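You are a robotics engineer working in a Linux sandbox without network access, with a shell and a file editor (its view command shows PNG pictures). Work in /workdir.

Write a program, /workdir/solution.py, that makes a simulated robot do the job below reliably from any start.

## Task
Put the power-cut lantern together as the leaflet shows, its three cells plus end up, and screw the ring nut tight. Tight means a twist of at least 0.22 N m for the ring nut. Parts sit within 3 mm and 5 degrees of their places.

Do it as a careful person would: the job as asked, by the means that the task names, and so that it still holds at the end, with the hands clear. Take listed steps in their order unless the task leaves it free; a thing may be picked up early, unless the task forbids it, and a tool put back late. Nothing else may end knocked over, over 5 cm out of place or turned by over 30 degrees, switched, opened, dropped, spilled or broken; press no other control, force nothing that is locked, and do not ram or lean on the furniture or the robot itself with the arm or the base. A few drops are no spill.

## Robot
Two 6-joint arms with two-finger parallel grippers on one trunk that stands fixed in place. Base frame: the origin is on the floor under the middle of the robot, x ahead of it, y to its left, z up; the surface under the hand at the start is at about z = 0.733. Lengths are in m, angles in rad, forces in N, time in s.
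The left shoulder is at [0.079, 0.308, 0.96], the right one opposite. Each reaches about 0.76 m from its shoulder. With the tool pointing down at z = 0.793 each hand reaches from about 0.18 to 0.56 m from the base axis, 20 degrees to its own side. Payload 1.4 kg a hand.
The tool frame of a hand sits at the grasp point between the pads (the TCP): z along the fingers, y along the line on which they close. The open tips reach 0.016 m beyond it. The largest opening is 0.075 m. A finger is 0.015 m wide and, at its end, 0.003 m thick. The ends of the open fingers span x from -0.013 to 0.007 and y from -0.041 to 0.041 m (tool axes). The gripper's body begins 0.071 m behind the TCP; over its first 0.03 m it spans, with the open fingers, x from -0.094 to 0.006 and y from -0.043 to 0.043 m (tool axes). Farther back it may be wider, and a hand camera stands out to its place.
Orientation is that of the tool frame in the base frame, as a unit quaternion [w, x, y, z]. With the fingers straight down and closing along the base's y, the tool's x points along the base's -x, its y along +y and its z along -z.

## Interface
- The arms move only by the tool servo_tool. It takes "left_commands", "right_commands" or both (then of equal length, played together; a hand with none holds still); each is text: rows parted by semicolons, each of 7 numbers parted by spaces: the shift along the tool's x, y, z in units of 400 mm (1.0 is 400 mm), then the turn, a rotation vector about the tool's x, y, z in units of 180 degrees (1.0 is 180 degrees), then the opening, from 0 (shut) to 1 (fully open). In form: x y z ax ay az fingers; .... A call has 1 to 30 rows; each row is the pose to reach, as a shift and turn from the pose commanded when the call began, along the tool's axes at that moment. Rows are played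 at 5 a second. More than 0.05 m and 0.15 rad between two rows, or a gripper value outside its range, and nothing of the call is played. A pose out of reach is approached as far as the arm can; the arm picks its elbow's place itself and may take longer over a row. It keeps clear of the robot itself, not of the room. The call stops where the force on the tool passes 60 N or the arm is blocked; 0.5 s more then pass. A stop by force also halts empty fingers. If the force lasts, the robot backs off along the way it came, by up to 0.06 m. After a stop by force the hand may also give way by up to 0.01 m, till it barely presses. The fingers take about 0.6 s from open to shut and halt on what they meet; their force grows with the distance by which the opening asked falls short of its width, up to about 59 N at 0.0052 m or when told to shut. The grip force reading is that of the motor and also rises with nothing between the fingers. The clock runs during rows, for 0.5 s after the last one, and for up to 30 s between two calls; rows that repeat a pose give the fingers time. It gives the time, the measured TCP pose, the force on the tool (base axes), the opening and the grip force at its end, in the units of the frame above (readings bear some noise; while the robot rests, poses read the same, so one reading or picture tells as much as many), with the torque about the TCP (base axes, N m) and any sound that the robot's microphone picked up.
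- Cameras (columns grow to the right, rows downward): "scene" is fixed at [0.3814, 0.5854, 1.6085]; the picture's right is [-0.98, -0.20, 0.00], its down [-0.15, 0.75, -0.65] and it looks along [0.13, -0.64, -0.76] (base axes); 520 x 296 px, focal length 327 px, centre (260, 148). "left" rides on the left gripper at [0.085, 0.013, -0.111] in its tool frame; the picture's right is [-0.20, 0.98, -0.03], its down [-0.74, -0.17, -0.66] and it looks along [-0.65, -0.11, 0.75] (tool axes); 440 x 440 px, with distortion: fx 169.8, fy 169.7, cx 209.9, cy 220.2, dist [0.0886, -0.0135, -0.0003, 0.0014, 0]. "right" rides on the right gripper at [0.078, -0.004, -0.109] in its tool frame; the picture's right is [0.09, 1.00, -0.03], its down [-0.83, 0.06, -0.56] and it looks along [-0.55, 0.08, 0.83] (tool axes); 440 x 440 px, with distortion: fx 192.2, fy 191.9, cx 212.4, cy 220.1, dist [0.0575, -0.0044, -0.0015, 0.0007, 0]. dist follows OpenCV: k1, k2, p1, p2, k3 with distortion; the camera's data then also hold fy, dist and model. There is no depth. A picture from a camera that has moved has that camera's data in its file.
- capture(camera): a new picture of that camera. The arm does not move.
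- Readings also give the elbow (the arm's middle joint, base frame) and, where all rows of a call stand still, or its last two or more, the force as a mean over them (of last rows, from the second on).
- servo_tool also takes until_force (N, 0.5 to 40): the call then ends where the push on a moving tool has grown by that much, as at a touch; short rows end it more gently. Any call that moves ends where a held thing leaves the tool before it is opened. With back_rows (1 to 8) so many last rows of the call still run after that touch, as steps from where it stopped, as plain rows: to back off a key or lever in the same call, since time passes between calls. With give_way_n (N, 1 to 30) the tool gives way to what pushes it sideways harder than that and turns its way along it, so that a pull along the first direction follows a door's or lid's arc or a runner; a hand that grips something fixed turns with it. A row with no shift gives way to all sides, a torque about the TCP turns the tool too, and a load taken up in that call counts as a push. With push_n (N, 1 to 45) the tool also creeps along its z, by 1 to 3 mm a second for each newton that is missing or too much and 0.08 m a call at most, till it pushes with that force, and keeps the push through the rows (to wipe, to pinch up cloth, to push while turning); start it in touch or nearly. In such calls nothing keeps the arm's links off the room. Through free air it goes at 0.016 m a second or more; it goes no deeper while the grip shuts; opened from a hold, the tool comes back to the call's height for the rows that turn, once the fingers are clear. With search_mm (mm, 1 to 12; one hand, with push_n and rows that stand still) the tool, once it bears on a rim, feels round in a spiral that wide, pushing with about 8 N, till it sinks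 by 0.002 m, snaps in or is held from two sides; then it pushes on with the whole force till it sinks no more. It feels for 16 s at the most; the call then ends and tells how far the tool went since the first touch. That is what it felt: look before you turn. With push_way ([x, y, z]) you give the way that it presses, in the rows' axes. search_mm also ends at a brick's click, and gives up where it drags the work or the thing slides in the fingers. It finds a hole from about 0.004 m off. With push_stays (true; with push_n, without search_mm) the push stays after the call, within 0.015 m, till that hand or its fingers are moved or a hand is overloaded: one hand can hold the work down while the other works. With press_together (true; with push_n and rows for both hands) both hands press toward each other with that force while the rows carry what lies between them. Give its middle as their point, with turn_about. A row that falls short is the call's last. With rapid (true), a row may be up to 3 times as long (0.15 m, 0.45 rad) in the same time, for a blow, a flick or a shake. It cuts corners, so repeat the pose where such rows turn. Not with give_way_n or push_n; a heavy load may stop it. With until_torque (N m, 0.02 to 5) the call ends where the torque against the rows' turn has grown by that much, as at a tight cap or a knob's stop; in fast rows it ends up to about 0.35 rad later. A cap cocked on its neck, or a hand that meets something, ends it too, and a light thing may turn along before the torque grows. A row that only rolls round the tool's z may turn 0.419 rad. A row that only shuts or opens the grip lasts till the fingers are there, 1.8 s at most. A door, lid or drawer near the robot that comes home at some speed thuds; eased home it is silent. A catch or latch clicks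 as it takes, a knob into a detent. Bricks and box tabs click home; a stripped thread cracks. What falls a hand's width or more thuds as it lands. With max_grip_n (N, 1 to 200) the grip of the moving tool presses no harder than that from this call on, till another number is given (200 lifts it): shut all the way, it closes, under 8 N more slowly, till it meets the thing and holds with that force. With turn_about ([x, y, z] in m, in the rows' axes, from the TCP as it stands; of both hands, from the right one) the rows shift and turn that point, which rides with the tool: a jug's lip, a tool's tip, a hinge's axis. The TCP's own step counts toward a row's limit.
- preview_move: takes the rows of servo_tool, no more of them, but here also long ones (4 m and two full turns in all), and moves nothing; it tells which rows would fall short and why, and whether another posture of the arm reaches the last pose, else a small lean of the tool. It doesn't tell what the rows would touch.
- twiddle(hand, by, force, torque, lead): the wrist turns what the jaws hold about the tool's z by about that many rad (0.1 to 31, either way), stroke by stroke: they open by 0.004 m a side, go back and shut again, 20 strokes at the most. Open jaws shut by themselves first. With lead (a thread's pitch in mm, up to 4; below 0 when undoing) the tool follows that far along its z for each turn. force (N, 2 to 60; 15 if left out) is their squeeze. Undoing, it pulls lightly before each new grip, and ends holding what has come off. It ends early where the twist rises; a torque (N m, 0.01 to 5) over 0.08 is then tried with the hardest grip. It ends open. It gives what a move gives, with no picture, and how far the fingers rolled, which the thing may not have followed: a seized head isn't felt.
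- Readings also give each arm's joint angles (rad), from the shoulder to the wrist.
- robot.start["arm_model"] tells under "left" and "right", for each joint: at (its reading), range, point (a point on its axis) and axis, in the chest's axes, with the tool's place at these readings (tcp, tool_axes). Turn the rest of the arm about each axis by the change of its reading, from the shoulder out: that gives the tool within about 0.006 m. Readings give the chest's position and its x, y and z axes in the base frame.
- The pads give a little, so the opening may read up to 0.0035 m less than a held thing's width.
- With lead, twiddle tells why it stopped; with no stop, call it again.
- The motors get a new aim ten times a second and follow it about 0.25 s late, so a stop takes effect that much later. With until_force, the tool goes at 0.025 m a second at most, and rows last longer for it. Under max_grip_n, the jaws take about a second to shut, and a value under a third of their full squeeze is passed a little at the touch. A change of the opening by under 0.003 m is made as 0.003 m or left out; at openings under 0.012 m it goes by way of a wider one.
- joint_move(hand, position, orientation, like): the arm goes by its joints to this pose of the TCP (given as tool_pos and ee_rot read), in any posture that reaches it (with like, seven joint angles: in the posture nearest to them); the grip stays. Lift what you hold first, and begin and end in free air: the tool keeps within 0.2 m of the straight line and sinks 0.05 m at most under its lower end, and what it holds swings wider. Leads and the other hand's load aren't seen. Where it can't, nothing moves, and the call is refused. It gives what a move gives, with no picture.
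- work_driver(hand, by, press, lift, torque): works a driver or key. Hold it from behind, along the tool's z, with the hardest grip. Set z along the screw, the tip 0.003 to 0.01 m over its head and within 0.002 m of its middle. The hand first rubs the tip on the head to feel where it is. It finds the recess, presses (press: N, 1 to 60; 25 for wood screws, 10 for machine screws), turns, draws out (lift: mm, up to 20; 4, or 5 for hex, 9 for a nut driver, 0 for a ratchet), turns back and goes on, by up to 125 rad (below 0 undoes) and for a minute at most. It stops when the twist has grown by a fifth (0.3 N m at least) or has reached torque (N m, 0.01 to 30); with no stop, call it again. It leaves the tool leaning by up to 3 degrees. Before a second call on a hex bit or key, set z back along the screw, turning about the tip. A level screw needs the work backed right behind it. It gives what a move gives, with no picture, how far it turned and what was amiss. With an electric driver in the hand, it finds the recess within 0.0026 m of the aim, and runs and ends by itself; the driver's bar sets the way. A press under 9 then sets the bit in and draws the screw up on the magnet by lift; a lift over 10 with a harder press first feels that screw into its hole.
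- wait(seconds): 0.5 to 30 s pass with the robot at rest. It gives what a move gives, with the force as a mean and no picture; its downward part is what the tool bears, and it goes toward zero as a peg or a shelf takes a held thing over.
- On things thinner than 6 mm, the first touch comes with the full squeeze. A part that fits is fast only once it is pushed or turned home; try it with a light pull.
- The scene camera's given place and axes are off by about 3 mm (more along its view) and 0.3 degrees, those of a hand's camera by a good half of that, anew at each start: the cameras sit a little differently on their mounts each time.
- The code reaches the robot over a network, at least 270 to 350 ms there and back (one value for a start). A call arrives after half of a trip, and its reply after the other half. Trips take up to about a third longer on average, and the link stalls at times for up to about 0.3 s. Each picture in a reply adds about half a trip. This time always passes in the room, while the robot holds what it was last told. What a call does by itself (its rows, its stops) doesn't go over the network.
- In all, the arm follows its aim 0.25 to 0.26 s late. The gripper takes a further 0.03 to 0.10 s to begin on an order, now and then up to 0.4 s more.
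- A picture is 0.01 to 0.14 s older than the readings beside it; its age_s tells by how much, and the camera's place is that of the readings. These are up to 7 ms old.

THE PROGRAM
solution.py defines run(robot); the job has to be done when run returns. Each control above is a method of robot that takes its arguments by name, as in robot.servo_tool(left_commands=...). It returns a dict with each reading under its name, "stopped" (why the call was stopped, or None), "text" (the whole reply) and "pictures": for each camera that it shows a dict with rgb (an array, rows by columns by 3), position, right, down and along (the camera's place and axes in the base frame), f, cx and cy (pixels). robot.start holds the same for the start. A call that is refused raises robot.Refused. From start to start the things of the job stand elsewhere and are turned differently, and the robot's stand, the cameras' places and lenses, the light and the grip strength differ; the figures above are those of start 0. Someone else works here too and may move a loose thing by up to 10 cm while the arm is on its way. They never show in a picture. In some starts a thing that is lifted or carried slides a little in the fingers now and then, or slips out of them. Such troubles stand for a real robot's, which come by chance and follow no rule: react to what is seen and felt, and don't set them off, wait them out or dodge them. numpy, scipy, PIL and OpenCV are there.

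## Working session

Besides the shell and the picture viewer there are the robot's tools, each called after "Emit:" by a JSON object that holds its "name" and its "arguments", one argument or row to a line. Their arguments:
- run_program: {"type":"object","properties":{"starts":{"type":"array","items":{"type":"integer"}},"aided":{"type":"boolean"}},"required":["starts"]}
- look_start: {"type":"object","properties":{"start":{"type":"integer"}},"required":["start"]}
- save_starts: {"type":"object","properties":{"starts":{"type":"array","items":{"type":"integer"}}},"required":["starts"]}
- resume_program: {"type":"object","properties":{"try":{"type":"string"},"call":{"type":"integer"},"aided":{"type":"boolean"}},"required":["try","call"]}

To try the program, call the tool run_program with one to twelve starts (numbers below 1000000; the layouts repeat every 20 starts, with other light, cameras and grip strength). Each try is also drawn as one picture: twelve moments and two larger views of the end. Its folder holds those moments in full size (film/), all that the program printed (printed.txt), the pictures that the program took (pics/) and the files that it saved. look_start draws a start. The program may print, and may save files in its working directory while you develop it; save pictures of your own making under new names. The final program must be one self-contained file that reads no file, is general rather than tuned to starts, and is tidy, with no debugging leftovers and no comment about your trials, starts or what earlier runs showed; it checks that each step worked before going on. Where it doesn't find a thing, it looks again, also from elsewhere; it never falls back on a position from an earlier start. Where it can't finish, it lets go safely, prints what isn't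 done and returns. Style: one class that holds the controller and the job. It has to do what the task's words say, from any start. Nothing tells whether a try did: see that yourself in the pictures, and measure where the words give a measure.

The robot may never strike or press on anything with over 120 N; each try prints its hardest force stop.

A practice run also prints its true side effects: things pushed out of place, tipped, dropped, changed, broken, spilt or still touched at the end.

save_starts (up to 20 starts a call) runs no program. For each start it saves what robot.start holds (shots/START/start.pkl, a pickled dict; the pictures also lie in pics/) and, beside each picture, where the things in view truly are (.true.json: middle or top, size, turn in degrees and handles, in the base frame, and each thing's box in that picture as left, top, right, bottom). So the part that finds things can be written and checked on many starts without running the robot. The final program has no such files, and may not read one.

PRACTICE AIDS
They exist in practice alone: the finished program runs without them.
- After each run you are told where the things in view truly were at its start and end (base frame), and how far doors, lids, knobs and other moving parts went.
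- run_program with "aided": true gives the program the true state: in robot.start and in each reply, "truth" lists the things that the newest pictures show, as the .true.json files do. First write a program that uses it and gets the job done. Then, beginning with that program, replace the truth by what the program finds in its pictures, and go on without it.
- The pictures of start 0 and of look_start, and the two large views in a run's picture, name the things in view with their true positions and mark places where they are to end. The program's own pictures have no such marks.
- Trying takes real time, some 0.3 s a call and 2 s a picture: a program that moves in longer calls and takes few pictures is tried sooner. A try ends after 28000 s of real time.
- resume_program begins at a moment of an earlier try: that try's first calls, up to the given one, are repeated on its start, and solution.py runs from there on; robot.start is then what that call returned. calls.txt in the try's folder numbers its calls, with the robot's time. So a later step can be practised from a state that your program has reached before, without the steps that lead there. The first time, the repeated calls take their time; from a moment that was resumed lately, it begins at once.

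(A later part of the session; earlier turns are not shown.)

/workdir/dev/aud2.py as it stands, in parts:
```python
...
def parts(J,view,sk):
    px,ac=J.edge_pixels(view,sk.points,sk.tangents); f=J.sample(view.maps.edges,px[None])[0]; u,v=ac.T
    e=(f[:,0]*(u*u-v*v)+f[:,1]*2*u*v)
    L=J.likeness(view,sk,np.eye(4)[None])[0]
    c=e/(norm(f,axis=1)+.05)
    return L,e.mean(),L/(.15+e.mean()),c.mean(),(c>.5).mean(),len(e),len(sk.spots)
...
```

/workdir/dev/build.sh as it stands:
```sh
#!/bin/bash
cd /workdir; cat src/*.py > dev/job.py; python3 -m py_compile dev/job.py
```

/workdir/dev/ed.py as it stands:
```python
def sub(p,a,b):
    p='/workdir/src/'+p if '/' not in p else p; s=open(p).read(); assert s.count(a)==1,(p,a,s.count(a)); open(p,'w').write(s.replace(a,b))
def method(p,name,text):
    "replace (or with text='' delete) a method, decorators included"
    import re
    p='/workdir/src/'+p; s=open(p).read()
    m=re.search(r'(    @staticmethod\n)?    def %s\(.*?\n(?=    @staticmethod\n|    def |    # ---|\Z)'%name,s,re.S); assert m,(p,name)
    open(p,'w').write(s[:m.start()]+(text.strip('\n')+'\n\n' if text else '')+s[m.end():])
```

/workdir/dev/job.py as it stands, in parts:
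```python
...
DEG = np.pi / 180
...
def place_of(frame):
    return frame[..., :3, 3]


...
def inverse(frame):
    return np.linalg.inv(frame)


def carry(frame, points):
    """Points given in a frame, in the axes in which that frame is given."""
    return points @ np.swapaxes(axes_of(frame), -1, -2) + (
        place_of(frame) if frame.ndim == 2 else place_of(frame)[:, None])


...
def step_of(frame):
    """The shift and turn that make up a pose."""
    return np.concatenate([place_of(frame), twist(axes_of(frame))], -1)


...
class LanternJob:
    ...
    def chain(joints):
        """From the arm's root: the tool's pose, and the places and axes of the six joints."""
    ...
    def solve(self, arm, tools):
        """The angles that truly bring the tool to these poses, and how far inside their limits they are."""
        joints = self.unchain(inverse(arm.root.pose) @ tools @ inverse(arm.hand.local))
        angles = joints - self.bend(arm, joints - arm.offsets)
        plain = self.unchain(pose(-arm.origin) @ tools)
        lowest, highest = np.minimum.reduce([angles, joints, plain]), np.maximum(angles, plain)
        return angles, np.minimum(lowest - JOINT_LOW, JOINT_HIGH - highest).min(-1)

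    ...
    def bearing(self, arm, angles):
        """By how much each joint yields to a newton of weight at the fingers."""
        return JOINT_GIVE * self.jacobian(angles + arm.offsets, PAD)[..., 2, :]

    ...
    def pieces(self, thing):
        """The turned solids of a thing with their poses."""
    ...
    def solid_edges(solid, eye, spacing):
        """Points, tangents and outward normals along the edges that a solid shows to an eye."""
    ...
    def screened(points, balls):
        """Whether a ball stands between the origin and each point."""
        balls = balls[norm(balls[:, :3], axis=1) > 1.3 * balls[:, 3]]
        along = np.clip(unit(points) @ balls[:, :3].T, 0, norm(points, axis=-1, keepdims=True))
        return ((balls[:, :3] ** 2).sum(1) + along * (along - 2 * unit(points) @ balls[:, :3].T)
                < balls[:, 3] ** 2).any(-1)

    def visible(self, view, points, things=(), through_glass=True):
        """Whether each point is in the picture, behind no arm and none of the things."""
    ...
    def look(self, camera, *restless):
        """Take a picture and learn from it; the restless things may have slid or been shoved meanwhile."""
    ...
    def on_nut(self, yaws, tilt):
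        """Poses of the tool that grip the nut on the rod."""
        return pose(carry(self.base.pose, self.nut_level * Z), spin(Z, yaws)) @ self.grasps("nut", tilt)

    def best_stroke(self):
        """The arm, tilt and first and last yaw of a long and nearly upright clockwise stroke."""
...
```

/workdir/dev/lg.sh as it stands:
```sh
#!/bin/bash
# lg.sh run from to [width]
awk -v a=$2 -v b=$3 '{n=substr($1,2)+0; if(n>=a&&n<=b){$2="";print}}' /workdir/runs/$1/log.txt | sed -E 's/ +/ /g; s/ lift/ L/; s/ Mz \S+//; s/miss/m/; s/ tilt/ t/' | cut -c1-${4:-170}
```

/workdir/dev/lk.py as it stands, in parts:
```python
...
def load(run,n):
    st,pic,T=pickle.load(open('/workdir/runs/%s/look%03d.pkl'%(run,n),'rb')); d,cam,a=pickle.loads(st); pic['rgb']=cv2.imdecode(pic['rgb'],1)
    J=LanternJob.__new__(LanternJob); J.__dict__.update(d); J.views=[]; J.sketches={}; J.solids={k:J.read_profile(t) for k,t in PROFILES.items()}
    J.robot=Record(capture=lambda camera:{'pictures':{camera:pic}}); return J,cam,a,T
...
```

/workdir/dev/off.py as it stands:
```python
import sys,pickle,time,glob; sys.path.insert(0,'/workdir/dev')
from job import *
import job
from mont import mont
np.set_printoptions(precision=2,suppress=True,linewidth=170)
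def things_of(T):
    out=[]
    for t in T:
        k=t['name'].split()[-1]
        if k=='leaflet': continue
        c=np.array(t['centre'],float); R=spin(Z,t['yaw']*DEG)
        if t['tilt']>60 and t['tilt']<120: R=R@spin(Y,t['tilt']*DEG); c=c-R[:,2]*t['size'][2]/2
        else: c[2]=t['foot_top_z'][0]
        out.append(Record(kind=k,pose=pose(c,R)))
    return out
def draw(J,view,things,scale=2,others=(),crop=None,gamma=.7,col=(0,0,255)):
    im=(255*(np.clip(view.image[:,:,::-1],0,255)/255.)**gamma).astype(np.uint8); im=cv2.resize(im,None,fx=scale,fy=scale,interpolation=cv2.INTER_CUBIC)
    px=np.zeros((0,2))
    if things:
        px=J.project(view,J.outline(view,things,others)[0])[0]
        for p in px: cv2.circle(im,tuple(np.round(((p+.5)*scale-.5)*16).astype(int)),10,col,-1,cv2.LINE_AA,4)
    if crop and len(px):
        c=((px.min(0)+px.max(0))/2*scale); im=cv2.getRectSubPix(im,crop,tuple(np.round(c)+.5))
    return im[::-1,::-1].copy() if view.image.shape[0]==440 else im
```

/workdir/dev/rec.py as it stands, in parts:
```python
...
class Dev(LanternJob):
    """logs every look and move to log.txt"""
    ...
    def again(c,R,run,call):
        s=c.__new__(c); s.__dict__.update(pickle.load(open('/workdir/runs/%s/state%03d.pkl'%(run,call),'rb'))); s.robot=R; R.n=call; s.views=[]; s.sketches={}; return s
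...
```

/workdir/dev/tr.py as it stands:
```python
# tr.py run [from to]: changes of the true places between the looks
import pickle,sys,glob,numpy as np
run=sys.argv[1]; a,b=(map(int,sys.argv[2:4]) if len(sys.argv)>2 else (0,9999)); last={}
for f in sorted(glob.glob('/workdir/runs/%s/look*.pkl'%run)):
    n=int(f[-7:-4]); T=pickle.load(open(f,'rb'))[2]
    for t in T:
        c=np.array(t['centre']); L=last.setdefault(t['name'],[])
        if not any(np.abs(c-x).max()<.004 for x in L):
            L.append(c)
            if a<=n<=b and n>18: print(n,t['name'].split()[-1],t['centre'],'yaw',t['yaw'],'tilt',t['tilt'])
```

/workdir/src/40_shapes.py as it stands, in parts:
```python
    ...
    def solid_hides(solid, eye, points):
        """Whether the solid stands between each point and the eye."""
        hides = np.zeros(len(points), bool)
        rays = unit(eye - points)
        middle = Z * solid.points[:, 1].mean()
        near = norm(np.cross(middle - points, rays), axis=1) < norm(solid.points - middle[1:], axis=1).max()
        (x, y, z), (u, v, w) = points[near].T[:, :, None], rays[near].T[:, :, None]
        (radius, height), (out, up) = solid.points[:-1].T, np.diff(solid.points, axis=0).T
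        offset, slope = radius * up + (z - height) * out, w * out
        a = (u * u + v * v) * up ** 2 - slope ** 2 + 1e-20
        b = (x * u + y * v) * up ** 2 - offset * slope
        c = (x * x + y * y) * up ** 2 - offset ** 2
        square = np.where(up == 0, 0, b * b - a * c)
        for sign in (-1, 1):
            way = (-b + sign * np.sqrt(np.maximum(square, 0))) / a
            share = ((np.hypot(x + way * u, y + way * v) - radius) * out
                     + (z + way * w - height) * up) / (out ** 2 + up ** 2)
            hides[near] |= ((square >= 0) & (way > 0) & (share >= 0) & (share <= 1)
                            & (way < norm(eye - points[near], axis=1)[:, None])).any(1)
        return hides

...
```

```bash
cd /workdir; for s in 3 17; do echo == $s; grep -E "PICK|PUT|INSERT|SEATED|TRACE|SCREW|MISHAP|SURVEY|DRAG|!!" runs/025_start$s/log.txt | grep -v "nowhere\|SURVEY \[\] \['nut\|out of reach advance" | cut -c1-170; done
```

```text
== 3
#19 t61 PICK base right angle 50 [ 0.6565 -0.0904  0.7407]
#28 t87 PUT base right [ 0.54   -0.28    0.7207] [0. 0. 1.]
#36 t103 PICK cell right angle 5 [ 0.4497 -0.1862  0.7504]
#45 t124 INSERT cell right
#65 t166 TRACE cell 0.815239200195372
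#65 t166 SEATED cell  rel 0.1 -0.2 0.0 tilt -0.2 0.1
#65 t166 SURVEY [('nut', np.int64(2))] []
#71 t183 PICK cell right angle 50 [ 0.6216 -0.343   0.7518]
#79 t200 INSERT cell right
#100 t248 TRACE cell 0.7075483660246613
#100 t248 SEATED cell  rel 0.0 0.0 -0.0 tilt 0.2 0.0
#100 t248 SURVEY [('nut', np.int64(3)), ('globe', np.int64(1))] []
#106 t265 PICK cell right angle 50 [ 0.3602 -0.0144  0.7529]
#114 t283 INSERT cell right
#115 !! stopped in row 9 (right hand): the held thing left the tool; the commanded pose is now the measured one
#115 t288 MISHAP stopped in row 9 (right hand): the held thing left the tool; the commanded pose is now the measured one advance > insert > bring > travel > follow > play
#117 t290 SURVEY [] ['cell']
#128 t321 PICK cell right angle 50 [ 0.3696 -0.0391  0.7534]
#137 t348 INSERT cell right
#156 t390 TRACE cell 0.760758568762545
#156 t390 SEATED cell  rel -0.0 -0.2 0.0 tilt 0.1 0.3
#156 t390 PICK housing right angle 55 [0.4786 0.0135 0.7584]
#166 t414 INSERT housing right
#197 t483 TRACE housing 0.7550353007649098
#197 t483 SEATED housing  rel 0.2 -0.1 -0.1 tilt 0.1 0.1
#197 t483 PICK tower right angle 45 [ 0.6935 -0.1907  0.7484]
#207 t510 INSERT tower right
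#225 t547 TRACE tower 0.6257502681556292
#225 t547 SEATED tower  rel 0.4 -0.2 0.1 tilt -0.0 0.0
#225 t547 PICK globe right angle 40 [0.4878 0.1219 0.7574]
#238 t579 INSERT globe right
#257 t621 TRACE globe 0.44672582284969853
#257 t621 SEATED globe  rel -0.1 0.3 0.1 tilt 0.1 0.1
#257 t621 PICK hood right angle 45 [ 0.6909 -0.4426  0.7356]
#269 !! stopped in row 8 (right hand): the held thing left the tool; the commanded pose is now the measured one
#269 t654 MISHAP stopped in row 8 (right hand): the held thing left the tool; the commanded pose is now the measured one advance > pick > hoist > slide > follow > play
#271 t656 SURVEY [] ['hood']
#282 t681 PICK hood right angle 45 [ 0.6963 -0.4523  0.7354]
#292 t705 INSERT hood right
#318 t770 TRACE hood 0.7978194878328705
#318 t770 SEATED hood  rel -0.6 0.2 -0.1 tilt -0.1 -0.0
#318 t770 PICK nut right angle 90 [ 0.5296 -0.155   0.7366]
#328 t796 INSERT nut right
#346 t835 TRACE nut 0.26829131017071695
#346 t835 MISHAP the nut isn't seen in its place advance > insert > leave
== 17
#21 t64 PICK base right angle 50 [ 0.5478 -0.148   0.7562]
#32 t91 PUT base right [ 0.5478 -0.148   0.7362] [0. 0. 1.]
#40 t106 PICK cell right angle 45 [ 0.5487 -0.0477  0.7668]
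#45 t122 MISHAP the cell isn't where it was advance > pick > check
#47 t126 SURVEY [('cell', 2)] []
#57 t149 PICK cell left angle 30 [0.4105 0.2343 0.7676]
#66 t173 PUT cell left [ 0.51   -0.05    0.7376] [0. 0. 1.]
#74 t190 PICK cell right angle 40 [ 0.5091 -0.0506  0.7676]
#87 t225 INSERT cell right
#87 t225 MISHAP the right arm finds no free way advance > insert > bring > travel
#90 t231 INSERT cell right
#90 t231 MISHAP the right arm finds no free way advance > insert > bring > travel
#93 t236 INSERT cell right
#111 t274 TRACE cell 0.8647188373357243
#111 t274 SEATED cell  rel 0.7 -1.3 -0.0 tilt -0.0 0.4
#111 t274 PICK cell left angle 50 [ 0.6164 -0.0306  0.768 ]
#124 t306 INSERT cell left
#141 t341 TRACE cell 0.7739947096455254
#141 t341 SEATED cell  rel -0.3 -0.2 0.1 tilt 0.3 0.1
#141 t341 PICK base right angle 55 [ 0.5504 -0.1483  0.7575]
#151 t372 PUT base right [ 0.58   -0.08    0.7382] [0. 0. 1.]
#159 t387 DRAG cell
#161 t394 DRAG cell
#163 t400 DRAG cell
#165 t406 DRAG cell
#167 t412 DRAG cell
#169 t418 DRAG cell
#171 t424 DRAG cell
#173 t429 DRAG cell
#175 t435 DRAG cell
#177 t441 DRAG cell
#179 t447 DRAG cell
#181 t452 DRAG cell
#183 t458 DRAG cell
#185 t464 DRAG cell
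#187 t470 DRAG cell
#189 t476 DRAG cell
```

```bash
cd /workdir; for s in 10 15 19; do echo == $s; grep -E "PICK|PUT|SEATED|TRACE nut|SCREW|MISHAP|SURVEY|DRAG" runs/025_start$s/log.txt | sed 's/; the commanded pose is now the measured one//; s/advance > //' | cut -c1-130; done; python3 dev/tr.py 025_start3 0 110 | grep -v "cell\|base"
```

```text
== 10
#19 t67 PICK base left angle 50 [0.5991 0.0826 0.7427]
#28 t95 PUT base left [ 0.54   -0.      0.7227] [0. 0. 1.]
#35 t110 MISHAP a pose is beyond the left arm's reach put_down > release > set_fingers > play
#37 t113 PICK cell right angle 50 [ 0.6788 -0.2344  0.7531]
#66 t178 SEATED cell  rel -0.1 -0.2 0.2 tilt 0.4 0.0
#66 t178 PICK cell left angle 45 [ 0.5134 -0.1123  0.754 ]
#114 t298 MISHAP the cell doesn't go in insert > thread
#135 t344 SEATED cell  rel -0.4 -0.3 0.1 tilt 0.2 -0.1
#135 t344 PICK cell right angle 50 [0.4044 0.0131 0.754 ]
#166 t412 SEATED cell  rel 0.4 -0.4 0.2 tilt -0.2 0.2
#166 t412 PICK housing right angle 55 [0.4864 0.2263 0.7592]
#207 t503 SEATED housing  rel -0.2 -0.1 0.0 tilt -0.0 -0.0
#207 t503 PICK tower right angle 40 [0.3555 0.1912 0.7492]
#237 t570 SEATED tower  rel 0.5 -0.1 0.1 tilt -0.1 -0.1
#237 t570 PICK globe right angle 40 [0.2901 0.0562 0.7582]
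#265 t632 SEATED globe  rel 0.9 0.6 -0.1 tilt -0.0 -0.2
#265 t632 PICK hood right angle 45 [ 0.6667 -0.0874  0.7364]
#298 t716 SEATED hood  rel 0.4 0.3 -0.1 tilt -0.3 -0.2
#298 t716 PICK nut right angle 80 [ 0.5667 -0.2117  0.7372]
#328 t785 TRACE nut 0.6425995539619597
#328 t785 SEATED nut  rel 0.3 0.5 0.0 tilt -0.2 0.2
#328 t785 SCREW right 55.0 90.0 -25.0 [0.5469 0.0003 0.7242]
#453 t1120 MISHAP stopped in row 7 (right hand): the arm was blocked screw > wind > circle > follow > play
#456 t1126 SCREW right 55.0 90.0 -25.0 [ 0.5455 -0.0101  0.7238]
#476 t1172 MISHAP stopped in row 5 (right hand): the arm was blocked screw > wind > circle > follow > play
#479 t1178 SCREW right 50.0 85.0 -25.0 [ 0.5439 -0.0109  0.7238]
== 15
#19 t64 PICK base right angle 50 [ 0.6305 -0.0298  0.7421]
#28 t92 PUT base right [ 0.54   -0.04    0.7221] [0. 0. 1.]
#36 t110 PICK cell left angle 50 [0.4689 0.0944 0.752 ]
#64 t174 SEATED cell  rel 0.3 -0.2 -0.1 tilt 0.3 0.1
#64 t174 PICK cell right angle 50 [ 0.5147 -0.4454  0.7522]
#90 t235 SEATED cell  rel 0.4 0.3 -0.2 tilt 0.1 -0.1
#90 t235 PICK cell right angle 50 [ 0.4419 -0.3228  0.7525]
#120 t302 SEATED cell  rel 0.1 -0.1 0.0 tilt -0.3 -0.1
#120 t302 PICK housing left angle 55 [ 0.3973 -0.0721  0.7575]
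#151 t373 SEATED housing  rel -0.1 -0.4 -0.2 tilt 0.1 0.2
#151 t373 PICK tower right angle 45 [0.386  0.2171 0.7475]
#177 t432 SEATED tower  rel 0.4 0.2 0.1 tilt -0.1 0.0
#177 t432 PICK globe left angle 45 [ 0.4046 -0.1795  0.7565]
#208 t499 SEATED globe  rel -0.2 0.2 -0.3 tilt -0.2 0.4
#208 t499 PICK hood right angle 35 [ 0.587  -0.2546  0.7345]
#241 t573 SEATED hood  rel 0.4 0.1 -0.2 tilt -0.1 -0.1
#241 t573 PICK nut right angle 50 [ 0.6161 -0.3768  0.7357]
#276 t655 TRACE nut 0.7059531264883392
#276 t655 SEATED nut  rel 0.1 0.6 0.1 tilt 0.1 0.1
#276 t655 SCREW right 45.0 85.0 -25.0 [ 0.5413 -0.0378  0.7227]
#310 t749 MISHAP a pose is beyond the right arm's reach screw > set_fingers > play
#312 t752 SCREW right 45.0 85.0 -25.0 [ 0.542  -0.0394  0.7227]
#325 t786 MISHAP a pose is beyond the right arm's reach screw > set_fingers > play
#327 t789 SCREW right 45.0 85.0 -25.0 [ 0.5422 -0.0398  0.7227]
#341 t825 MISHAP a pose is beyond the right arm's reach screw > set_fingers > play
#343 t828 SCREW right 45.0 85.0 -25.0 [ 0.5423 -0.0401  0.7227]
#374 t909 MISHAP a pose is beyond the right arm's reach screw > set_fingers > play
#376 t912 SCREW right 45.0 85.0 -25.0 [ 0.5428 -0.0405  0.7226]
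#397 t967 MISHAP a pose is beyond the right arm's reach screw > set_fingers > play
#399 t970 SCREW right 45.0 85.0 -25.0 [ 0.5432 -0.0409  0.7226]
#438 t1074 MISHAP stopped in row 7 (right hand): the arm was blocked screw > wind > circle > follow > play
#441 t1080 SCREW right 45.0 85.0 -25.0 [ 0.5435 -0.0419  0.7226]
== 19
#20 t73 PICK base left angle 55 [0.6693 0.1029 0.7445]
#30 t102 PUT base left [0.54   0.12   0.7245] [0. 0. 1.]
#38 t119 PICK cell left angle 35 [0.4735 0.2081 0.7553]
#68 t198 SEATED cell  rel 0.6 -1.4 -0.1 tilt -0.2 0.1
#68 t198 PICK cell left angle 50 [0.536  0.2624 0.7556]
#95 t262 SEATED cell  rel 0.1 -0.6 0.2 tilt 0.1 -0.1
#95 t262 PICK cell left angle 50 [0.5848 0.2323 0.7556]
#126 t330 SEATED cell  rel 0.8 0.4 0.1 tilt 0.0 -0.1
#126 t330 PICK housing left angle 55 [0.5065 0.3493 0.7605]
#165 t419 SEATED housing  rel 0.4 -0.3 0.1 tilt 0.0 0.2
#165 t419 PICK tower left angle 40 [0.6206 0.4099 0.7505]
#192 t481 SEATED tower  rel 0.3 -0.3 0.1 tilt 0.0 0.0
#192 t481 PICK globe left angle 40 [0.4958 0.0186 0.7595]
#221 t546 SEATED globe  rel 0.1 -0.6 -0.1 tilt 0.0 -0.0
#221 t546 DRAG hood
#230 t580 SURVEY [] ['hood']
#240 t601 DRAG hood
#249 t631 SURVEY [] ['hood']
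#258 t650 DRAG hood
#267 t680 SURVEY [] ['hood']
#276 t699 DRAG hood
#285 t728 SURVEY [] ['hood']
#294 t747 DRAG hood
#303 t776 SURVEY [] ['hood']
#312 t796 DRAG hood
#321 t825 SURVEY [] ['hood']
#330 t844 DRAG hood
#339 t874 SURVEY [] ['hood']
#348 t892 DRAG hood
#357 t921 SURVEY [] ['hood']
#366 t940 DRAG hood
#375 t969 SURVEY [] ['hood']
#384 t988 DRAG hood
#393 t1017 SURVEY [] ['hood']
#402 t1036 DRAG hood
#411 t1065 SURVEY [] ['hood']
#420 t1083 DRAG hood
#429 t1113 SURVEY [] ['hood']
#438 t1131 PICK hood right angle 50 [ 0.7125 -0.1368  0.7385]
#448 t1156 PUT hood right [ 0.61   -0.      0.7265] [0. 0. 1.]
#456 t1172 PICK hood left angle 45 [ 0.6118 -0.0007  0.7385]
#481 t1232 SEATED hood  rel -0.3 -0.2 -0.3 tilt -0.3 0.1
#481 t1232 PICK nut left angle 60 [0.3807 0.3183 0.7394]
#519 t1324 TRACE nut 0.6129324876678228
#519 t1324 SEATED nut  rel 0.2 -0.0 0.1 tilt -0.1 -0.0
#519 t1324 SCREW left 35.0 40.0 -80.0 [0.544  0.1193 0.7256]
22 leaflet [0.833, 0.052, 0.853] yaw -45.0 tilt 0
30 nut [0.535, -0.152, 0.734] yaw -121.0 tilt 90
```

```bash
cd /workdir; dev/lg.sh 025_start19 221 230; dev/lg.sh 025_start19 240 249;  python3 dev/tr.py 025_start19 221 440; python3 dev/tr.py 025_start3 0 40; dev/lg.sh 025_start3 20 36
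```

```text
#221 look left fix 0.2 0.2 -0.1 rel 0.1 -0.6 -0.1 t 0.0 -0.0 true 1 -1 0 [ ba66 ]
#221 TRACE globe 0.510525248153392
#221 SEATED globe rel 0.1 -0.6 -0.1 t 0.0 -0.0
#221 STEP
#221 DRAG hood
#222 l travel park m 1.0 1.4 2.2 L 0.00 w 65.4 Fz -2
#223 grip 0.0
#224 r travel drag m 0.0 -0.3 -3.0 L 0.00 w 0.0 Fz 2
#225 look right fix -2.5 -0.2 2.2 [ hd*85 ] CATCH table
#226 r slide settle m 0.7 -0.4 0.2 L 0.00 w 0.0 Fz 5
#227 r slide drag m 1.3 -0.1 0.2 L -5.00 w 0.0 Fz 7
#229 r slide drag m -11.4 -1.7 -26.6 L -5.00 w 0.0 Fz -2
#230 r slide drag m 1.7 -0.6 1.5 L 0.00 w 0.0 Fz -4
#230 STEP
#230 SURVEY [] ['hood']
#240 look right fix 0.1 -0.1 -0.9 [ ba54 ]
#240 search hood False 0.51 [ 0.756 -0.1323 0.7376] [0. 0. 1.]
#240 DRAG hood
#241 l travel park m 2.2 1.2 1.4 L 0.00 w 65.4 Fz 1
#242 grip 0.0
#243 r travel drag m -1.1 0.8 -4.0 L 0.00 w 0.0 Fz 3
#244 look right fix -0.7 -0.1 0.1 [ hd*84 ]
#245 r slide settle m 0.8 0.2 -0.3 L 0.00 w 0.0 Fz 3
#246 r slide drag m 0.4 0.3 0.1 L -5.00 w 0.0 Fz 7
#248 r slide drag m -12.7 -5.1 -27.4 L -5.00 w 0.0 Fz -1
#249 r slide drag m 2.2 3.2 4.1 L 0.00 w 0.0 Fz -3
#249 STEP
#249 SURVEY [] ['hood']
232 hood [0.76, -0.125, 0.74] yaw -158.0 tilt 0
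251 hood [0.753, -0.125, 0.74] yaw -157.0 tilt 0
269 hood [0.749, -0.126, 0.74] yaw -157.0 tilt 0
287 hood [0.743, -0.126, 0.74] yaw -157.0 tilt 0
323 hood [0.734, -0.128, 0.74] yaw -155.0 tilt 0
359 hood [0.73, -0.128, 0.74] yaw -153.0 tilt 0
377 hood [0.726, -0.129, 0.74] yaw -153.0 tilt 0
413 hood [0.719, -0.13, 0.74] yaw -154.0 tilt 0
22 leaflet [0.833, 0.052, 0.853] yaw -45.0 tilt 0
28 base [0.635, -0.088, 0.815] yaw 132.0 tilt 4
30 base [0.525, -0.276, 0.826] yaw 83.0 tilt 2
30 nut [0.535, -0.152, 0.734] yaw -121.0 tilt 90
32 base [0.532, -0.272, 0.814] yaw 83.0 tilt 2
#20 l travel park m 1.8 -0.2 1.2 L 0.00 w 75.0 Fz 3
#21 r travel pick m 0.1 -1.6 -2.4 L 0.00 w 36.0 Fz -0
#22 look right fix 0.8 0.4 -0.8 [ ba*88 ]
#23 r slide pick m -0.4 0.3 -0.7 L 0.00 w 36.0 Fz 0
#24 look right fix 0.0 -0.3 -0.4 [ ba*84 ]
#25 r slide settle m -0.5 0.3 0.2 L 0.00 w 36.0 Fz 1
#26 grip 5.7
#27 r slide hoist m -10.5 -3.6 -32.8 L 4.30 w 5.7 Fz -12
#28 look right fix -5.0 1.1 -3.5 [ ba*87 ] CATCH table
#28 PUT base right [ 0.54 -0.28 0.7207] [0. 0. 1.]
#29 r travel bring m -10.8 1.7 -16.7 L 5.26 w 5.7 Fz -7
#30 look right fix -0.6 -0.9 0.5 [ ba*85 ] CATCH base -5 -8 -4/-3 2 -0
#31 r slide put_down m -3.9 1.8 -4.6 L 6.45 w 5.7 Fz -8
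#32 look right fix -0.2 0.7 -0.9 [ ba*85 ]
#33 r slide put_down m -1.0 2.2 6.1 L 6.45 w 6.0 Fz 2
#35 r slide release m 1.6 3.9 -1.3 L 0.00 w 35.7 Fz -3
#36 look right fix 1.9 -1.0 2.1 [ ba*89 ] CATCH table
#36 STEP
#36 PICK cell right angle 5 [ 0.4497 -0.1862 0.7504]
```

```bash
cd /workdir; awk '{n=substr($1,2)+0; if(n>=416){$2="";print}}' runs/025_start10/log.txt | sed -E 's/ +/ /g; s/ lift/ L/; s/miss/m/; s/circle //; s/ w [0-9.]+//' | cut -c1-150
```

```text
#416 r screw m 1.6 -0.6 -0.2 L 0.00 Fz -1 Mz -0.07
#417 look right fix -1.5 2.6 -0.0 base 551 -3 724 y75 t0 nut 551 -3 897 y-83 t0 [ ba*69 ] CATCH table
#418 r slide settle m -0.8 1.4 -1.2 L 0.00 Fz 0 Mz -0.01
#419 grip 26.9
#420 r wind m -1.8 -2.6 -7.6 L -14.00 Fz 11 Mz 0.11
#421 r wind m -0.9 -2.9 -8.6 L -14.00 Fz 15 Mz 0.09
#422 r wind m -0.4 -2.5 -7.5 L -14.00 Fz 14 Mz 0.05
#423 r wind m 2.0 -2.3 -1.4 L 0.00 Fz -3 Mz 0.00
#425 r screw m 1.1 -0.1 -0.9 L 0.00 Fz -1 Mz -0.08
#426 look right fix -2.0 3.1 -0.3 base 552 -5 724 y73 t0 nut 552 -5 897 y161 t0 [ ba*68 ] CATCH table
#427 r slide settle m -1.3 1.7 0.8 L 0.00 Fz -2 Mz -0.05
#428 r slide settle m 2.6 -1.6 0.6 L 0.00 Fz 2 Mz 0.03
#429 r slide settle m 1.5 -1.1 -0.0 L 0.00 Fz 2 Mz 0.00
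#430 grip 26.5
#431 r wind m -2.5 -3.2 -7.2 L -14.00 Fz 10 Mz 0.07
#432 r wind m -1.9 -2.4 -7.8 L -14.00 Fz 14 Mz 0.09
#433 r wind m -2.0 -1.3 -6.9 L -14.00 Fz 14 Mz 0.08
#434 r wind m 0.4 -1.7 -0.7 L 0.00 Fz -2 Mz -0.05
#436 r screw m 1.3 -0.5 -0.0 L 0.00 Fz -1 Mz -0.06
#437 look right fix -2.1 2.6 -0.0 base 552 -7 724 y72 t0 nut 552 -7 897 y47 t0 [ ba*68 ] CATCH table
#438 r slide settle m 1.6 1.1 4.6 L 0.00 Fz -3 Mz 0.01
#439 r slide settle m 1.4 0.1 1.4 L 0.00 Fz -1 Mz 0.05
#440 grip 26.2
#441 r wind m -1.8 -2.4 -5.5 L -14.00 Fz 11 Mz 0.10
#442 r wind m -1.8 -1.8 -6.4 L -14.00 Fz 15 Mz 0.09
#443 r wind m -1.2 -1.1 -5.3 L -14.00 Fz 14 Mz 0.09
#444 r wind m -0.1 -2.8 1.1 L 0.00 Fz 2 Mz 0.06
#446 r screw m 1.0 -0.2 -0.8 L 0.00 Fz -2 Mz -0.05
#447 look right fix -1.5 2.4 -0.0 base 552 -7 724 y71 t0 nut 552 -7 896 y-69 t0 [ ba*66 ] CATCH table
#448 r slide settle m -0.2 0.0 -0.1 L 0.00 Fz -2 Mz -0.01
#449 grip 26.7
#450 r wind m -1.8 -2.9 -6.7 L -14.00 Fz 12 Mz 0.07
#451 r wind m -1.5 -2.6 -7.5 L -14.00 Fz 14 Mz 0.21
#452 r wind m -4.9 -2.5 -16.9 L -21.50 Fz 21 Mz 0.32
#453 stops so far: 1 / stopped in row 7 (right hand): the arm was blocked; the commanded pose is now the measured one
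#453 r wind m 0.3 -1.5 -2.4 L 0.00 Fz 2 Mz -0.07
#453 MISHAP stopped in row 7 (right hand): the arm was blocked; the commanded pose is now the measured one advance > screw > wind > > follow > play
#454 stops so far: 1
#455 stops so far: 1
#456 stops so far: 1
#456 r slide recover m -3.4 -0.4 -17.2 L 0.00 Fz -2 Mz 0.05
#456 STEP
#456 SCREW right 55.0 90.0 -25.0 [ 0.5455 -0.0101 0.7238]
#457 stops so far: 1
#457 r travel screw m -4.9 -0.3 -18.1 L 0.00 Fz 3 Mz -0.08
#458 look right fix -0.7 1.7 -1.2 base 552 -8 724 y69 t0 nut 552 -8 896 y-165 t0 [ ba*63 ] CATCH table
#459 stops so far: 1
#459 r slide screw m -4.1 -1.3 -18.0 L 0.00 Fz 0 Mz 0.03
#460 stops so far: 1
#460 r screw m -4.1 1.1 -17.2 L 0.00 Fz -1 Mz -0.05
#461 look right fix -1.4 2.4 0.6 base 552 -8 724 y69 t0 nut 552 -8 896 y-165 t0 [ ba*66 ] CATCH table
#462 stops so far: 1
#462 r slide settle m -3.0 -1.5 -12.1 L 0.00 Fz -2 Mz 0.03
#463 stops so far: 1
#463 r slide settle m -1.2 -2.6 -7.6 L 0.00 Fz 1 Mz 0.03
#464 stops so far: 1
#464 r slide settle m 11.2 2.1 17.6 L 0.00 Fz -1 Mz -0.03
#465 stops so far: 1
#465 r slide settle m 6.5 6.4 15.3 L 0.00 Fz 1 Mz -0.03
#466 stops so far: 1
#466 grip 22.8
#467 stops so far: 1
#468 stops so far: 1
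#468 r screw m 0.0 4.1 -16.8 L 0.00 Fz 6 Mz -0.08
#469 look right fix 0.3 0.1 0.2 base 552 -8 724 y69 t0 nut 552 -8 896 y-164 t0 [ ba*62 ]
#470 stops so far: 1
#470 r slide settle m -1.4 -2.1 -15.2 L 0.00 Fz 2 Mz 0.01
#471 stops so far: 1
#471 r slide settle m -4.4 -3.4 -12.4 L 0.00 Fz 0 Mz 0.01
#472 stops so far: 1
#472 r slide settle m 6.7 0.9 12.3 L 0.00 Fz -3 Mz -0.01
#473 stops so far: 1
#473 r slide settle m 2.1 0.3 9.7 L 0.00 Fz 0 Mz 0.02
#474 stops so far: 1
#474 grip 26.0
#475 stops so far: 1
#475 r wind m -4.4 -8.4 -9.5 L -30.00 Fz 30 Mz 0.42
#476 stops so far: 2 / stopped in row 5 (right hand): the arm was blocked; the commanded pose is now the measured one
#476 r wind m -0.4 -7.0 6.3 L 0.00 Fz 2 Mz -0.04
#476 MISHAP stopped in row 5 (right hand): the arm was blocked; the commanded pose is now the measured one advance > screw > wind > > follow > play
#477 stops so far: 2
#478 stops so far: 2
#479 stops so far: 2
#479 r slide recover m -2.5 0.0 -16.5 L 0.00 Fz -2 Mz -0.05
#479 STEP
#479 SCREW right 50.0 85.0 -25.0 [ 0.5439 -0.0109 0.7238]
#480 stops so far: 2
#480 r travel screw m -5.3 -0.8 -17.1 L 0.00 Fz 2 Mz 0.06
#481 look right fix -2.1 5.9 -0.2 base 551 -15 724 y61 t0 nut 551 -15 896 y177 t0 [ ba*65 ] CATCH table CATCH base -0 2 0/0 0 -3
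#482 stops so far: 2
#482 r slide screw m -2.8 -1.3 -16.6 L 0.00 Fz -0 Mz -0.09
#483 stops so far: 2
#483 r screw m -2.3 0.6 -15.4 L 0.00 Fz -1 Mz -0.06
#484 look right fix -1.0 3.0 0.4 base 551 -15 724 y61 t0 nut 551 -15 896 y177 t0 [ ba*66 ] CATCH table
#485 stops so far: 2
#485 r slide settle m -0.3 0.0 -14.5 L 0.00 Fz 0 Mz -0.07
#486 stops so far: 2
#486 r slide settle m -2.5 -3.6 -3.5 L 0.00 Fz -0 Mz 0.06
#487 stops so far: 2
#487 r slide settle m 4.5 2.2 10.5 L 0.00 Fz -2 Mz 0.05
#488 stops so far: 2
#488 r slide settle m -1.5 2.4 -14.8 L 0.00 Fz 3 Mz -0.09
#489 stops so far: 2
#489 grip 34.5
#490 stops so far: 2
#491 stops so far: 2
#491 r screw m -3.6 -2.1 -15.1 L 0.00 Fz -2 Mz 0.06
#492 look right fix 0.1 0.2 -1.0 base 551 -15 724 y61 t0 nut 551 -15 896 y177 t0 [ ba*65 ]
#493 stops so far: 2
#493 r slide settle m -3.2 -1.3 -0.2 L 0.00 Fz -1 Mz -0.03
#494 stops so far: 2
#494 r slide settle m -1.8 -0.1 0.8 L 0.00 Fz -0 Mz -0.03
#495 stops so far: 2
#495 grip 26.9
#496 stops so far: 2
#496 r wind m -6.1 -10.0 -17.7 L -30.00 Fz 28 Mz 0.60
#497 stops so far: 2
#497 r wind m -1.2 -2.0 1.7 L 0.00 Fz -0 Mz 0.03
#498 stops so far: 2
#499 stops so far: 2
#499 r screw m -2.8 -0.7 -15.3 L 0.00 Fz -0 Mz 0.12
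#500 stops so far: 2
#500 r slide screw m -2.5 -2.0 -16.0 L 0.00 Fz -1 Mz 0.05
#501 stops so far: 2
#501 r travel park m 2.0 1.6 0.6 L 0.00 Fz -3 Mz -0.07
```

```bash
cd /workdir; dev/lg.sh 025_start3 318 347 150; grep -h "reach" runs/025_start15/log.txt | grep '!!' | head -2 | cut -c1-300;  grep -h "reach" runs/025_start10/log.txt | grep '!!' | head -2 | cut -c1-300; cd dev; RAW=1 S=5 python3 lk.py 025_start3 341 342 345 346
```

```text
#318 look right fix -0.0 -0.2 -0.0 rel -0.6 0.2 -0.1 t -0.1 -0.0 true -1 0 0 [ ba67 ]
#318 TRACE hood 0.7978194878328705
#318 SEATED hood rel -0.6 0.2 -0.1 t -0.1 -0.0
#318 STEP
#318 PICK nut right angle 90 [ 0.5296 -0.155 0.7366]
#320 l travel park m -12.3 -7.4 -2.6 L 0.00 w 75.0 Fz 3
#321 r travel pick m -2.1 -1.4 -1.3 L 0.00 w 50.4 Fz -2
#322 look right fix -1.6 -2.0 -1.1 [ ba65 nu*50 ] CATCH table
#323 r slide pick m -1.5 -0.4 1.6 L 0.00 w 50.4 Fz 2
#324 look right fix 0.3 -0.7 0.3 [ ba63 nu*59 ]
#325 r slide settle m 1.3 -0.6 0.6 L 0.00 w 50.4 Fz 2
#326 grip 27.0
#327 r slide hoist m 1.9 0.2 -0.3 L 0.20 w 27.0 Fz -2
#328 look right fix 1.2 0.6 -0.9 [ ba64 nu*51 ] CATCH table
#328 INSERT nut right
#330 r travel bring m 0.1 0.4 0.7 L 0.20 w 27.0 Fz 2 rel 0.0 2.2 35.5 t -0.2 0.2
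#331 look right fix 0.7 -2.0 3.1 rel 0.9 0.0 38.6 t -0.2 0.3 true -0 0 39 [ ba*79 nu*47 ] CATCH table
#332 l travel watch m -16.3 -11.8 -0.6 L 0.00 w 75.0 Fz -3 rel 1.0 -0.2 38.8 t -0.3 0.2
#333 look left fix 1.0 0.9 -0.2 rel 1.0 -0.1 38.8 t -0.3 0.2 true -0 0 39 [ ba*49 ]
#334 r slide lower m -0.7 -0.9 0.9 L 0.00 w 27.0 Fz 2 rel -0.8 -0.9 17.3 t 0.6 0.4
#335 look left fix 0.1 0.0 0.1 rel -0.9 -0.7 17.3 t 0.6 0.4 true -1 -1 17 [ ba*49 ]
#336 look right fix 0.1 0.1 -0.4 rel -0.7 -0.9 16.9 t 0.7 0.3 true -1 -1 17 [ ba68 nu*33 ]
#337 r slide settle m -0.6 -0.9 -2.1 L 0.00 w 27.0 Fz 2 rel -0.7 -0.9 10.9 t 0.4 0.0
#338 r slide settle m -0.5 -1.0 -0.9 L 0.00 w 27.0 Fz 2 rel -0.5 -1.0 12.1 t 0.1 0.0
#339 r slide settle m 0.2 -0.4 -0.5 L 0.00 w 27.0 Fz 2 rel 0.1 -0.4 12.4 t 0.0 0.1
#340 r feel thread m 1.0 0.1 6.4 L 0.00 w 27.0 Fz 6 rel 1.1 0.2 0.2 t -0.7 -0.1
#341 look right fix 0.1 -0.1 0.1 rel 0.3 -0.2 0.2 t -0.5 -0.1 true -0 -1 1 [ ba64 ]
#342 look left fix 0.1 0.3 0.1 rel 0.3 -0.2 0.2 t -0.5 -0.1 true -0 -1 1 [ ba47 ]
#344 r slide release m 0.8 1.3 1.6 L 0.00 w 38.1 Fz -3 rel -0.0 0.0 0.0 t -0.0 -0.0
#345 look left fix 0.0 -0.2 -0.1 rel 0.0 -0.2 0.1 t -0.0 -0.0 true -0 0 1 [ ba*54 ]
#346 look right fix 0.2 -0.3 0.5 rel 0.2 0.1 0.1 t 0.0 -0.0 true -0 0 1 [ ba63 ]
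#346 TRACE nut 0.26829131017071695
#346 MISHAP the nut isn't seen in its place advance > insert > leave
#309 !! right hand out of reach, approached as far as the arm can: row 1 (row 1: the arm can't take that pose from this posture; short by 0.0 m and 0.052 rad)
#324 !! right hand out of reach, approached as far as the arm can: row 1 (row 1: the arm can't take that pose from this posture; short by 0.0 m and 0.052 rad)
#34 !! left hand out of reach, approached as far as the arm can: row 1 (row 1: the arm can't take that pose from this posture; short by 0.0 m and 0.052 rad)
```

View /tmp/a.png

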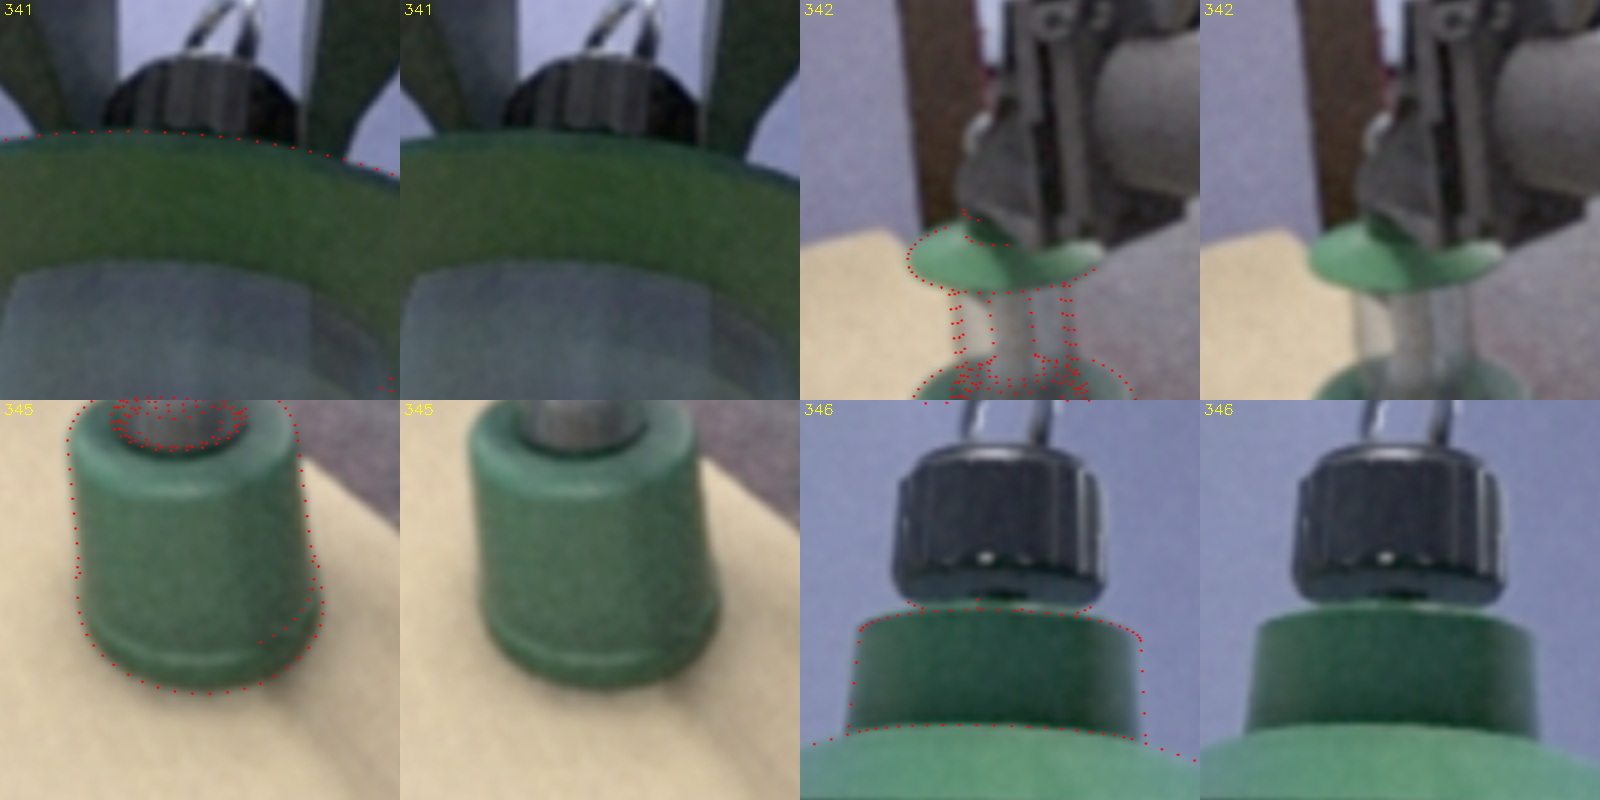

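```bash
cd /workdir/dev; cat > t15.py <<'E'
from lk import *
J,cam,a,T=load('025_start3',346); v=J.look(cam,*a); n=J.parts[-1]; print(n in J.things,np.round(n.local,3))
for solid,frame in J.pieces(n):
    eye=carry(inverse(frame),place_of(v.pose)); p,t,no=J.solid_edges(solid,eye,.002); P=carry(frame,p+.15*MM*no); print(eye,len(p),J.visible(v,P).sum(),[(t.kind,J.visible(v,P,[t]).sum()) for t in J.things])
    L=carry(inverse(v.pose),P)
    for i,b in enumerate(v.screens):
        k=J.screened(L,b[None]).sum()
        if k: print(i,len(v.screens),b,k)
E
python3 t15.py; grep -n "blocked" -B3 ../runs/025_start10/calls.txt | cut -c1-200 | head; sed -n 453p ../runs/025_start10/calls.txt | cut -c1-900
```

```text
True [[ 0.67  0.74 -0.    0.  ]
 [-0.74  0.67 -0.   -0.  ]
 [-0.    0.    1.    0.17]
 [ 0.    0.    0.    1.  ]]
[-0.02  0.15 -0.03] 61 61 [('base', np.int64(51)), ('cell', np.int64(61)), ('cell', np.int64(61)), ('cell', np.int64(61)), ('housing', np.int64(61)), ('tower', np.int64(61)), ('globe', np.int64(61)), ('hood', np.int64(11)), ('nut', np.int64(61))]
[-0.02 -0.05 -0.15] 66 66 [('base', np.int64(66)), ('cell', np.int64(66)), ('cell', np.int64(66)), ('cell', np.int64(66)), ('housing', np.int64(66)), ('tower', np.int64(66)), ('globe', np.int64(66)), ('hood', np.int64(35)), ('nut', np.int64(46))]
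453 1120.5 s servo_tool
```

```bash
cd /workdir/dev; python3 - <<'E'
from ed import *
sub('40_shapes.py',"""            hides[near] |= ((square >= 0) & (way > 0) & (share >= 0) & (share <= 1)
                            & (way < norm(eye - points[near], axis=1)[:, None])).any(1)""","""            hides[near] |= ((square >= 0) & ((offset + way * slope) * up >= 0) & (share >= 0) & (share <= 1)
                            & (way > 0) & (way < norm(eye - points[near], axis=1)[:, None])).any(1)""")
E
./build.sh; cat > t16.py <<'E'
from rec import *
np.set_printoptions(precision=2,suppress=True,linewidth=200)
for run,n in (('025_start10',456),('025_start15',399),('025_start19',519),('025_start3',318)):
    J=Dev.again(Record(),run,n); k=J.best_stroke(); print(run,k.tilt/DEG,norm((k.arm.origin-place_of(J.base.pose))[:2]))
    for yaw in np.linspace(k.first,k.last,4):
        q=J.solve(k.arm,J.on_nut(yaw,k.tilt))[0]; b=J.bearing(k.arm,q); c=q-30*b; d=step_of(inverse(J.chain(q)[0])@J.chain(c)[0]); print('  ',q,-30*b,'%.3f m %.2f rad'%(norm(d[:3]),norm(d[3:])))
E
python3 t16.py; for r in 15 19; do grep -E "wind" ../runs/025_start$r/log.txt | grep -v MISH | tail -13 | awk '{printf "%s L%s F%s M%s z%s| ",$1,$11,$15,$17,$9}'; echo;  grep -oE "^#[0-9]+|base [0-9 -]+ y-?[0-9]+|nut [0-9 -]+ y-?[0-9]+" ../runs/025_start$r/log.txt | grep -B1 -A1 base | grep -v '^--' | tail -12 | tr '\n' ' '; echo; done
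```

```text
025_start10 55.0 0.5654715290827926
   [ 0.34  0.95  0.87  0.87  0.9  -1.01] [-0.    0.2   0.12  0.22 -0.3   0.  ] 0.194 m 0.62 rad
   [ 0.44  0.58  1.58  0.05  0.39 -0.27] [-0.    0.21  0.15  0.5  -0.1  -0.  ] 0.259 m 0.86 rad
   [ 0.61  0.57  1.6   0.03 -0.29  0.24] [-0.    0.21  0.15  0.51  0.08 -0.  ] 0.264 m 0.87 rad
   [ 0.73  0.88  0.98  0.75 -0.83  0.94] [-0.    0.2   0.13  0.25  0.28 -0.  ] 0.200 m 0.64 rad
025_start15 45.0 0.5482906475457641
   [ 0.34  0.91  0.85  0.98  0.72 -1.05] [-0.    0.2   0.12  0.2  -0.24  0.  ] 0.178 m 0.57 rad
   [ 0.42  0.62  1.42  0.36  0.31 -0.35] [-0.    0.2   0.14  0.41 -0.08 -0.  ] 0.225 m 0.76 rad
   [ 0.55  0.61  1.44  0.34 -0.23  0.2 ] [-0.    0.2   0.14  0.42  0.07 -0.  ] 0.227 m 0.76 rad
   [ 0.64  0.86  0.95  0.89 -0.65  0.87] [-0.    0.2   0.12  0.23  0.22 -0.  ] 0.181 m 0.59 rad
025_start19 35.0 0.5166465423054082
   [-0.44  0.85  0.89  1.13  0.51 -1.03] [ 0.    0.19  0.11  0.15 -0.17  0.  ] 0.146 m 0.48 rad
   [-0.37  0.6   1.34  0.62  0.18 -0.28] [ 0.    0.19  0.13  0.31 -0.06  0.  ] 0.182 m 0.63 rad
   [-0.28  0.61  1.34  0.63 -0.27  0.38] [0.   0.19 0.13 0.3  0.07 0.  ] 0.181 m 0.62 rad
   [-0.21  0.87  0.86  1.16 -0.6   1.14] [ 0.    0.19  0.11  0.14  0.17 -0.  ] 0.146 m 0.47 rad
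025_start3 14.999999999999998 0.47727230652533426
   [ 0.05  0.81  0.92  1.33  0.26 -1.25] [-0.    0.17  0.1   0.01 -0.01 -0.  ] 0.104 m 0.28 rad
   [ 0.05  0.73  1.06  1.09  0.11 -0.37] [-0.    0.17  0.1   0.06 -0.   -0.  ] 0.110 m 0.33 rad
   [ 0.06  0.74  1.04  1.11 -0.11  0.48] [-0.    0.17  0.1   0.06  0.    0.  ] 0.110 m 0.33 rad
   [ 0.06  0.84  0.87  1.38 -0.25  1.37] [-0.    0.17  0.1   0.01  0.01  0.  ] 0.103 m 0.27 rad
#420 L-14.00 F15 M0.08 z-4.4| #421 L0.00 F-2 M0.08 z0.7| #427 L-14.00 F13 M0.07 z-4.2| #428 L-14.00 F14 M0.11 z-4.5| #429 L-14.00 F12 M0.11 z-4.2| #430 L0.00 F1 M-0.04 z0.6| #435 L-14.00 F13 M0.28 z-3.8| #436 L-29.00 F24 M0.37 z-15.9| #437 L-30.00 F26 M0.40 z-16.0| #438 L0.00 F3 M0.10 z-3.0| #460 L-30.00 F27 M0.41 z-17.3| #461 L-30.00 F28 M0.59 z-17.7| #462 L0.00 F-4 M0.00 z-1.2| 
#433 base 546 -37 722 y-40 nut 546 -37 894 y-78 #443 base 536 -42 722 y-63 nut 536 -42 894 y-142 #446 base 536 -42 722 y-63 nut 536 -42 894 y-142 #454 base 536 -42 722 y-63 nut 536 -42 894 y-142 
#608 L0.00 F0 M0.08 z-1.3| #615 L-14.00 F12 M0.10 z-3.2| #616 L-14.00 F15 M0.06 z-3.6| #617 L-14.00 F13 M0.07 z-3.4| #618 L0.00 F2 M0.08 z0.1| #623 L-14.00 F12 M0.10 z-4.0| #624 L-14.00 F14 M0.10 z-4.4| #625 L-14.00 F13 M0.24 z-4.1| #626 L0.00 F2 M0.09 z-0.2| #632 L-23.00 F20 M0.33 z-7.5| #633 L-30.00 F26 M0.38 z-10.0| #634 L-30.00 F25 M0.51 z-11.1| #635 L0.00 F-6 M0.18 z-0.6| 
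#603 base 546 130 726 y-166 nut 546 130 899 y175 #611 base 546 130 726 y-166 nut 546 130 899 y55 #621 base 546 130 726 y-167 nut 546 130 899 y-65 #629 base 546 129 726 y-168 nut 546 129 898 y175 
```

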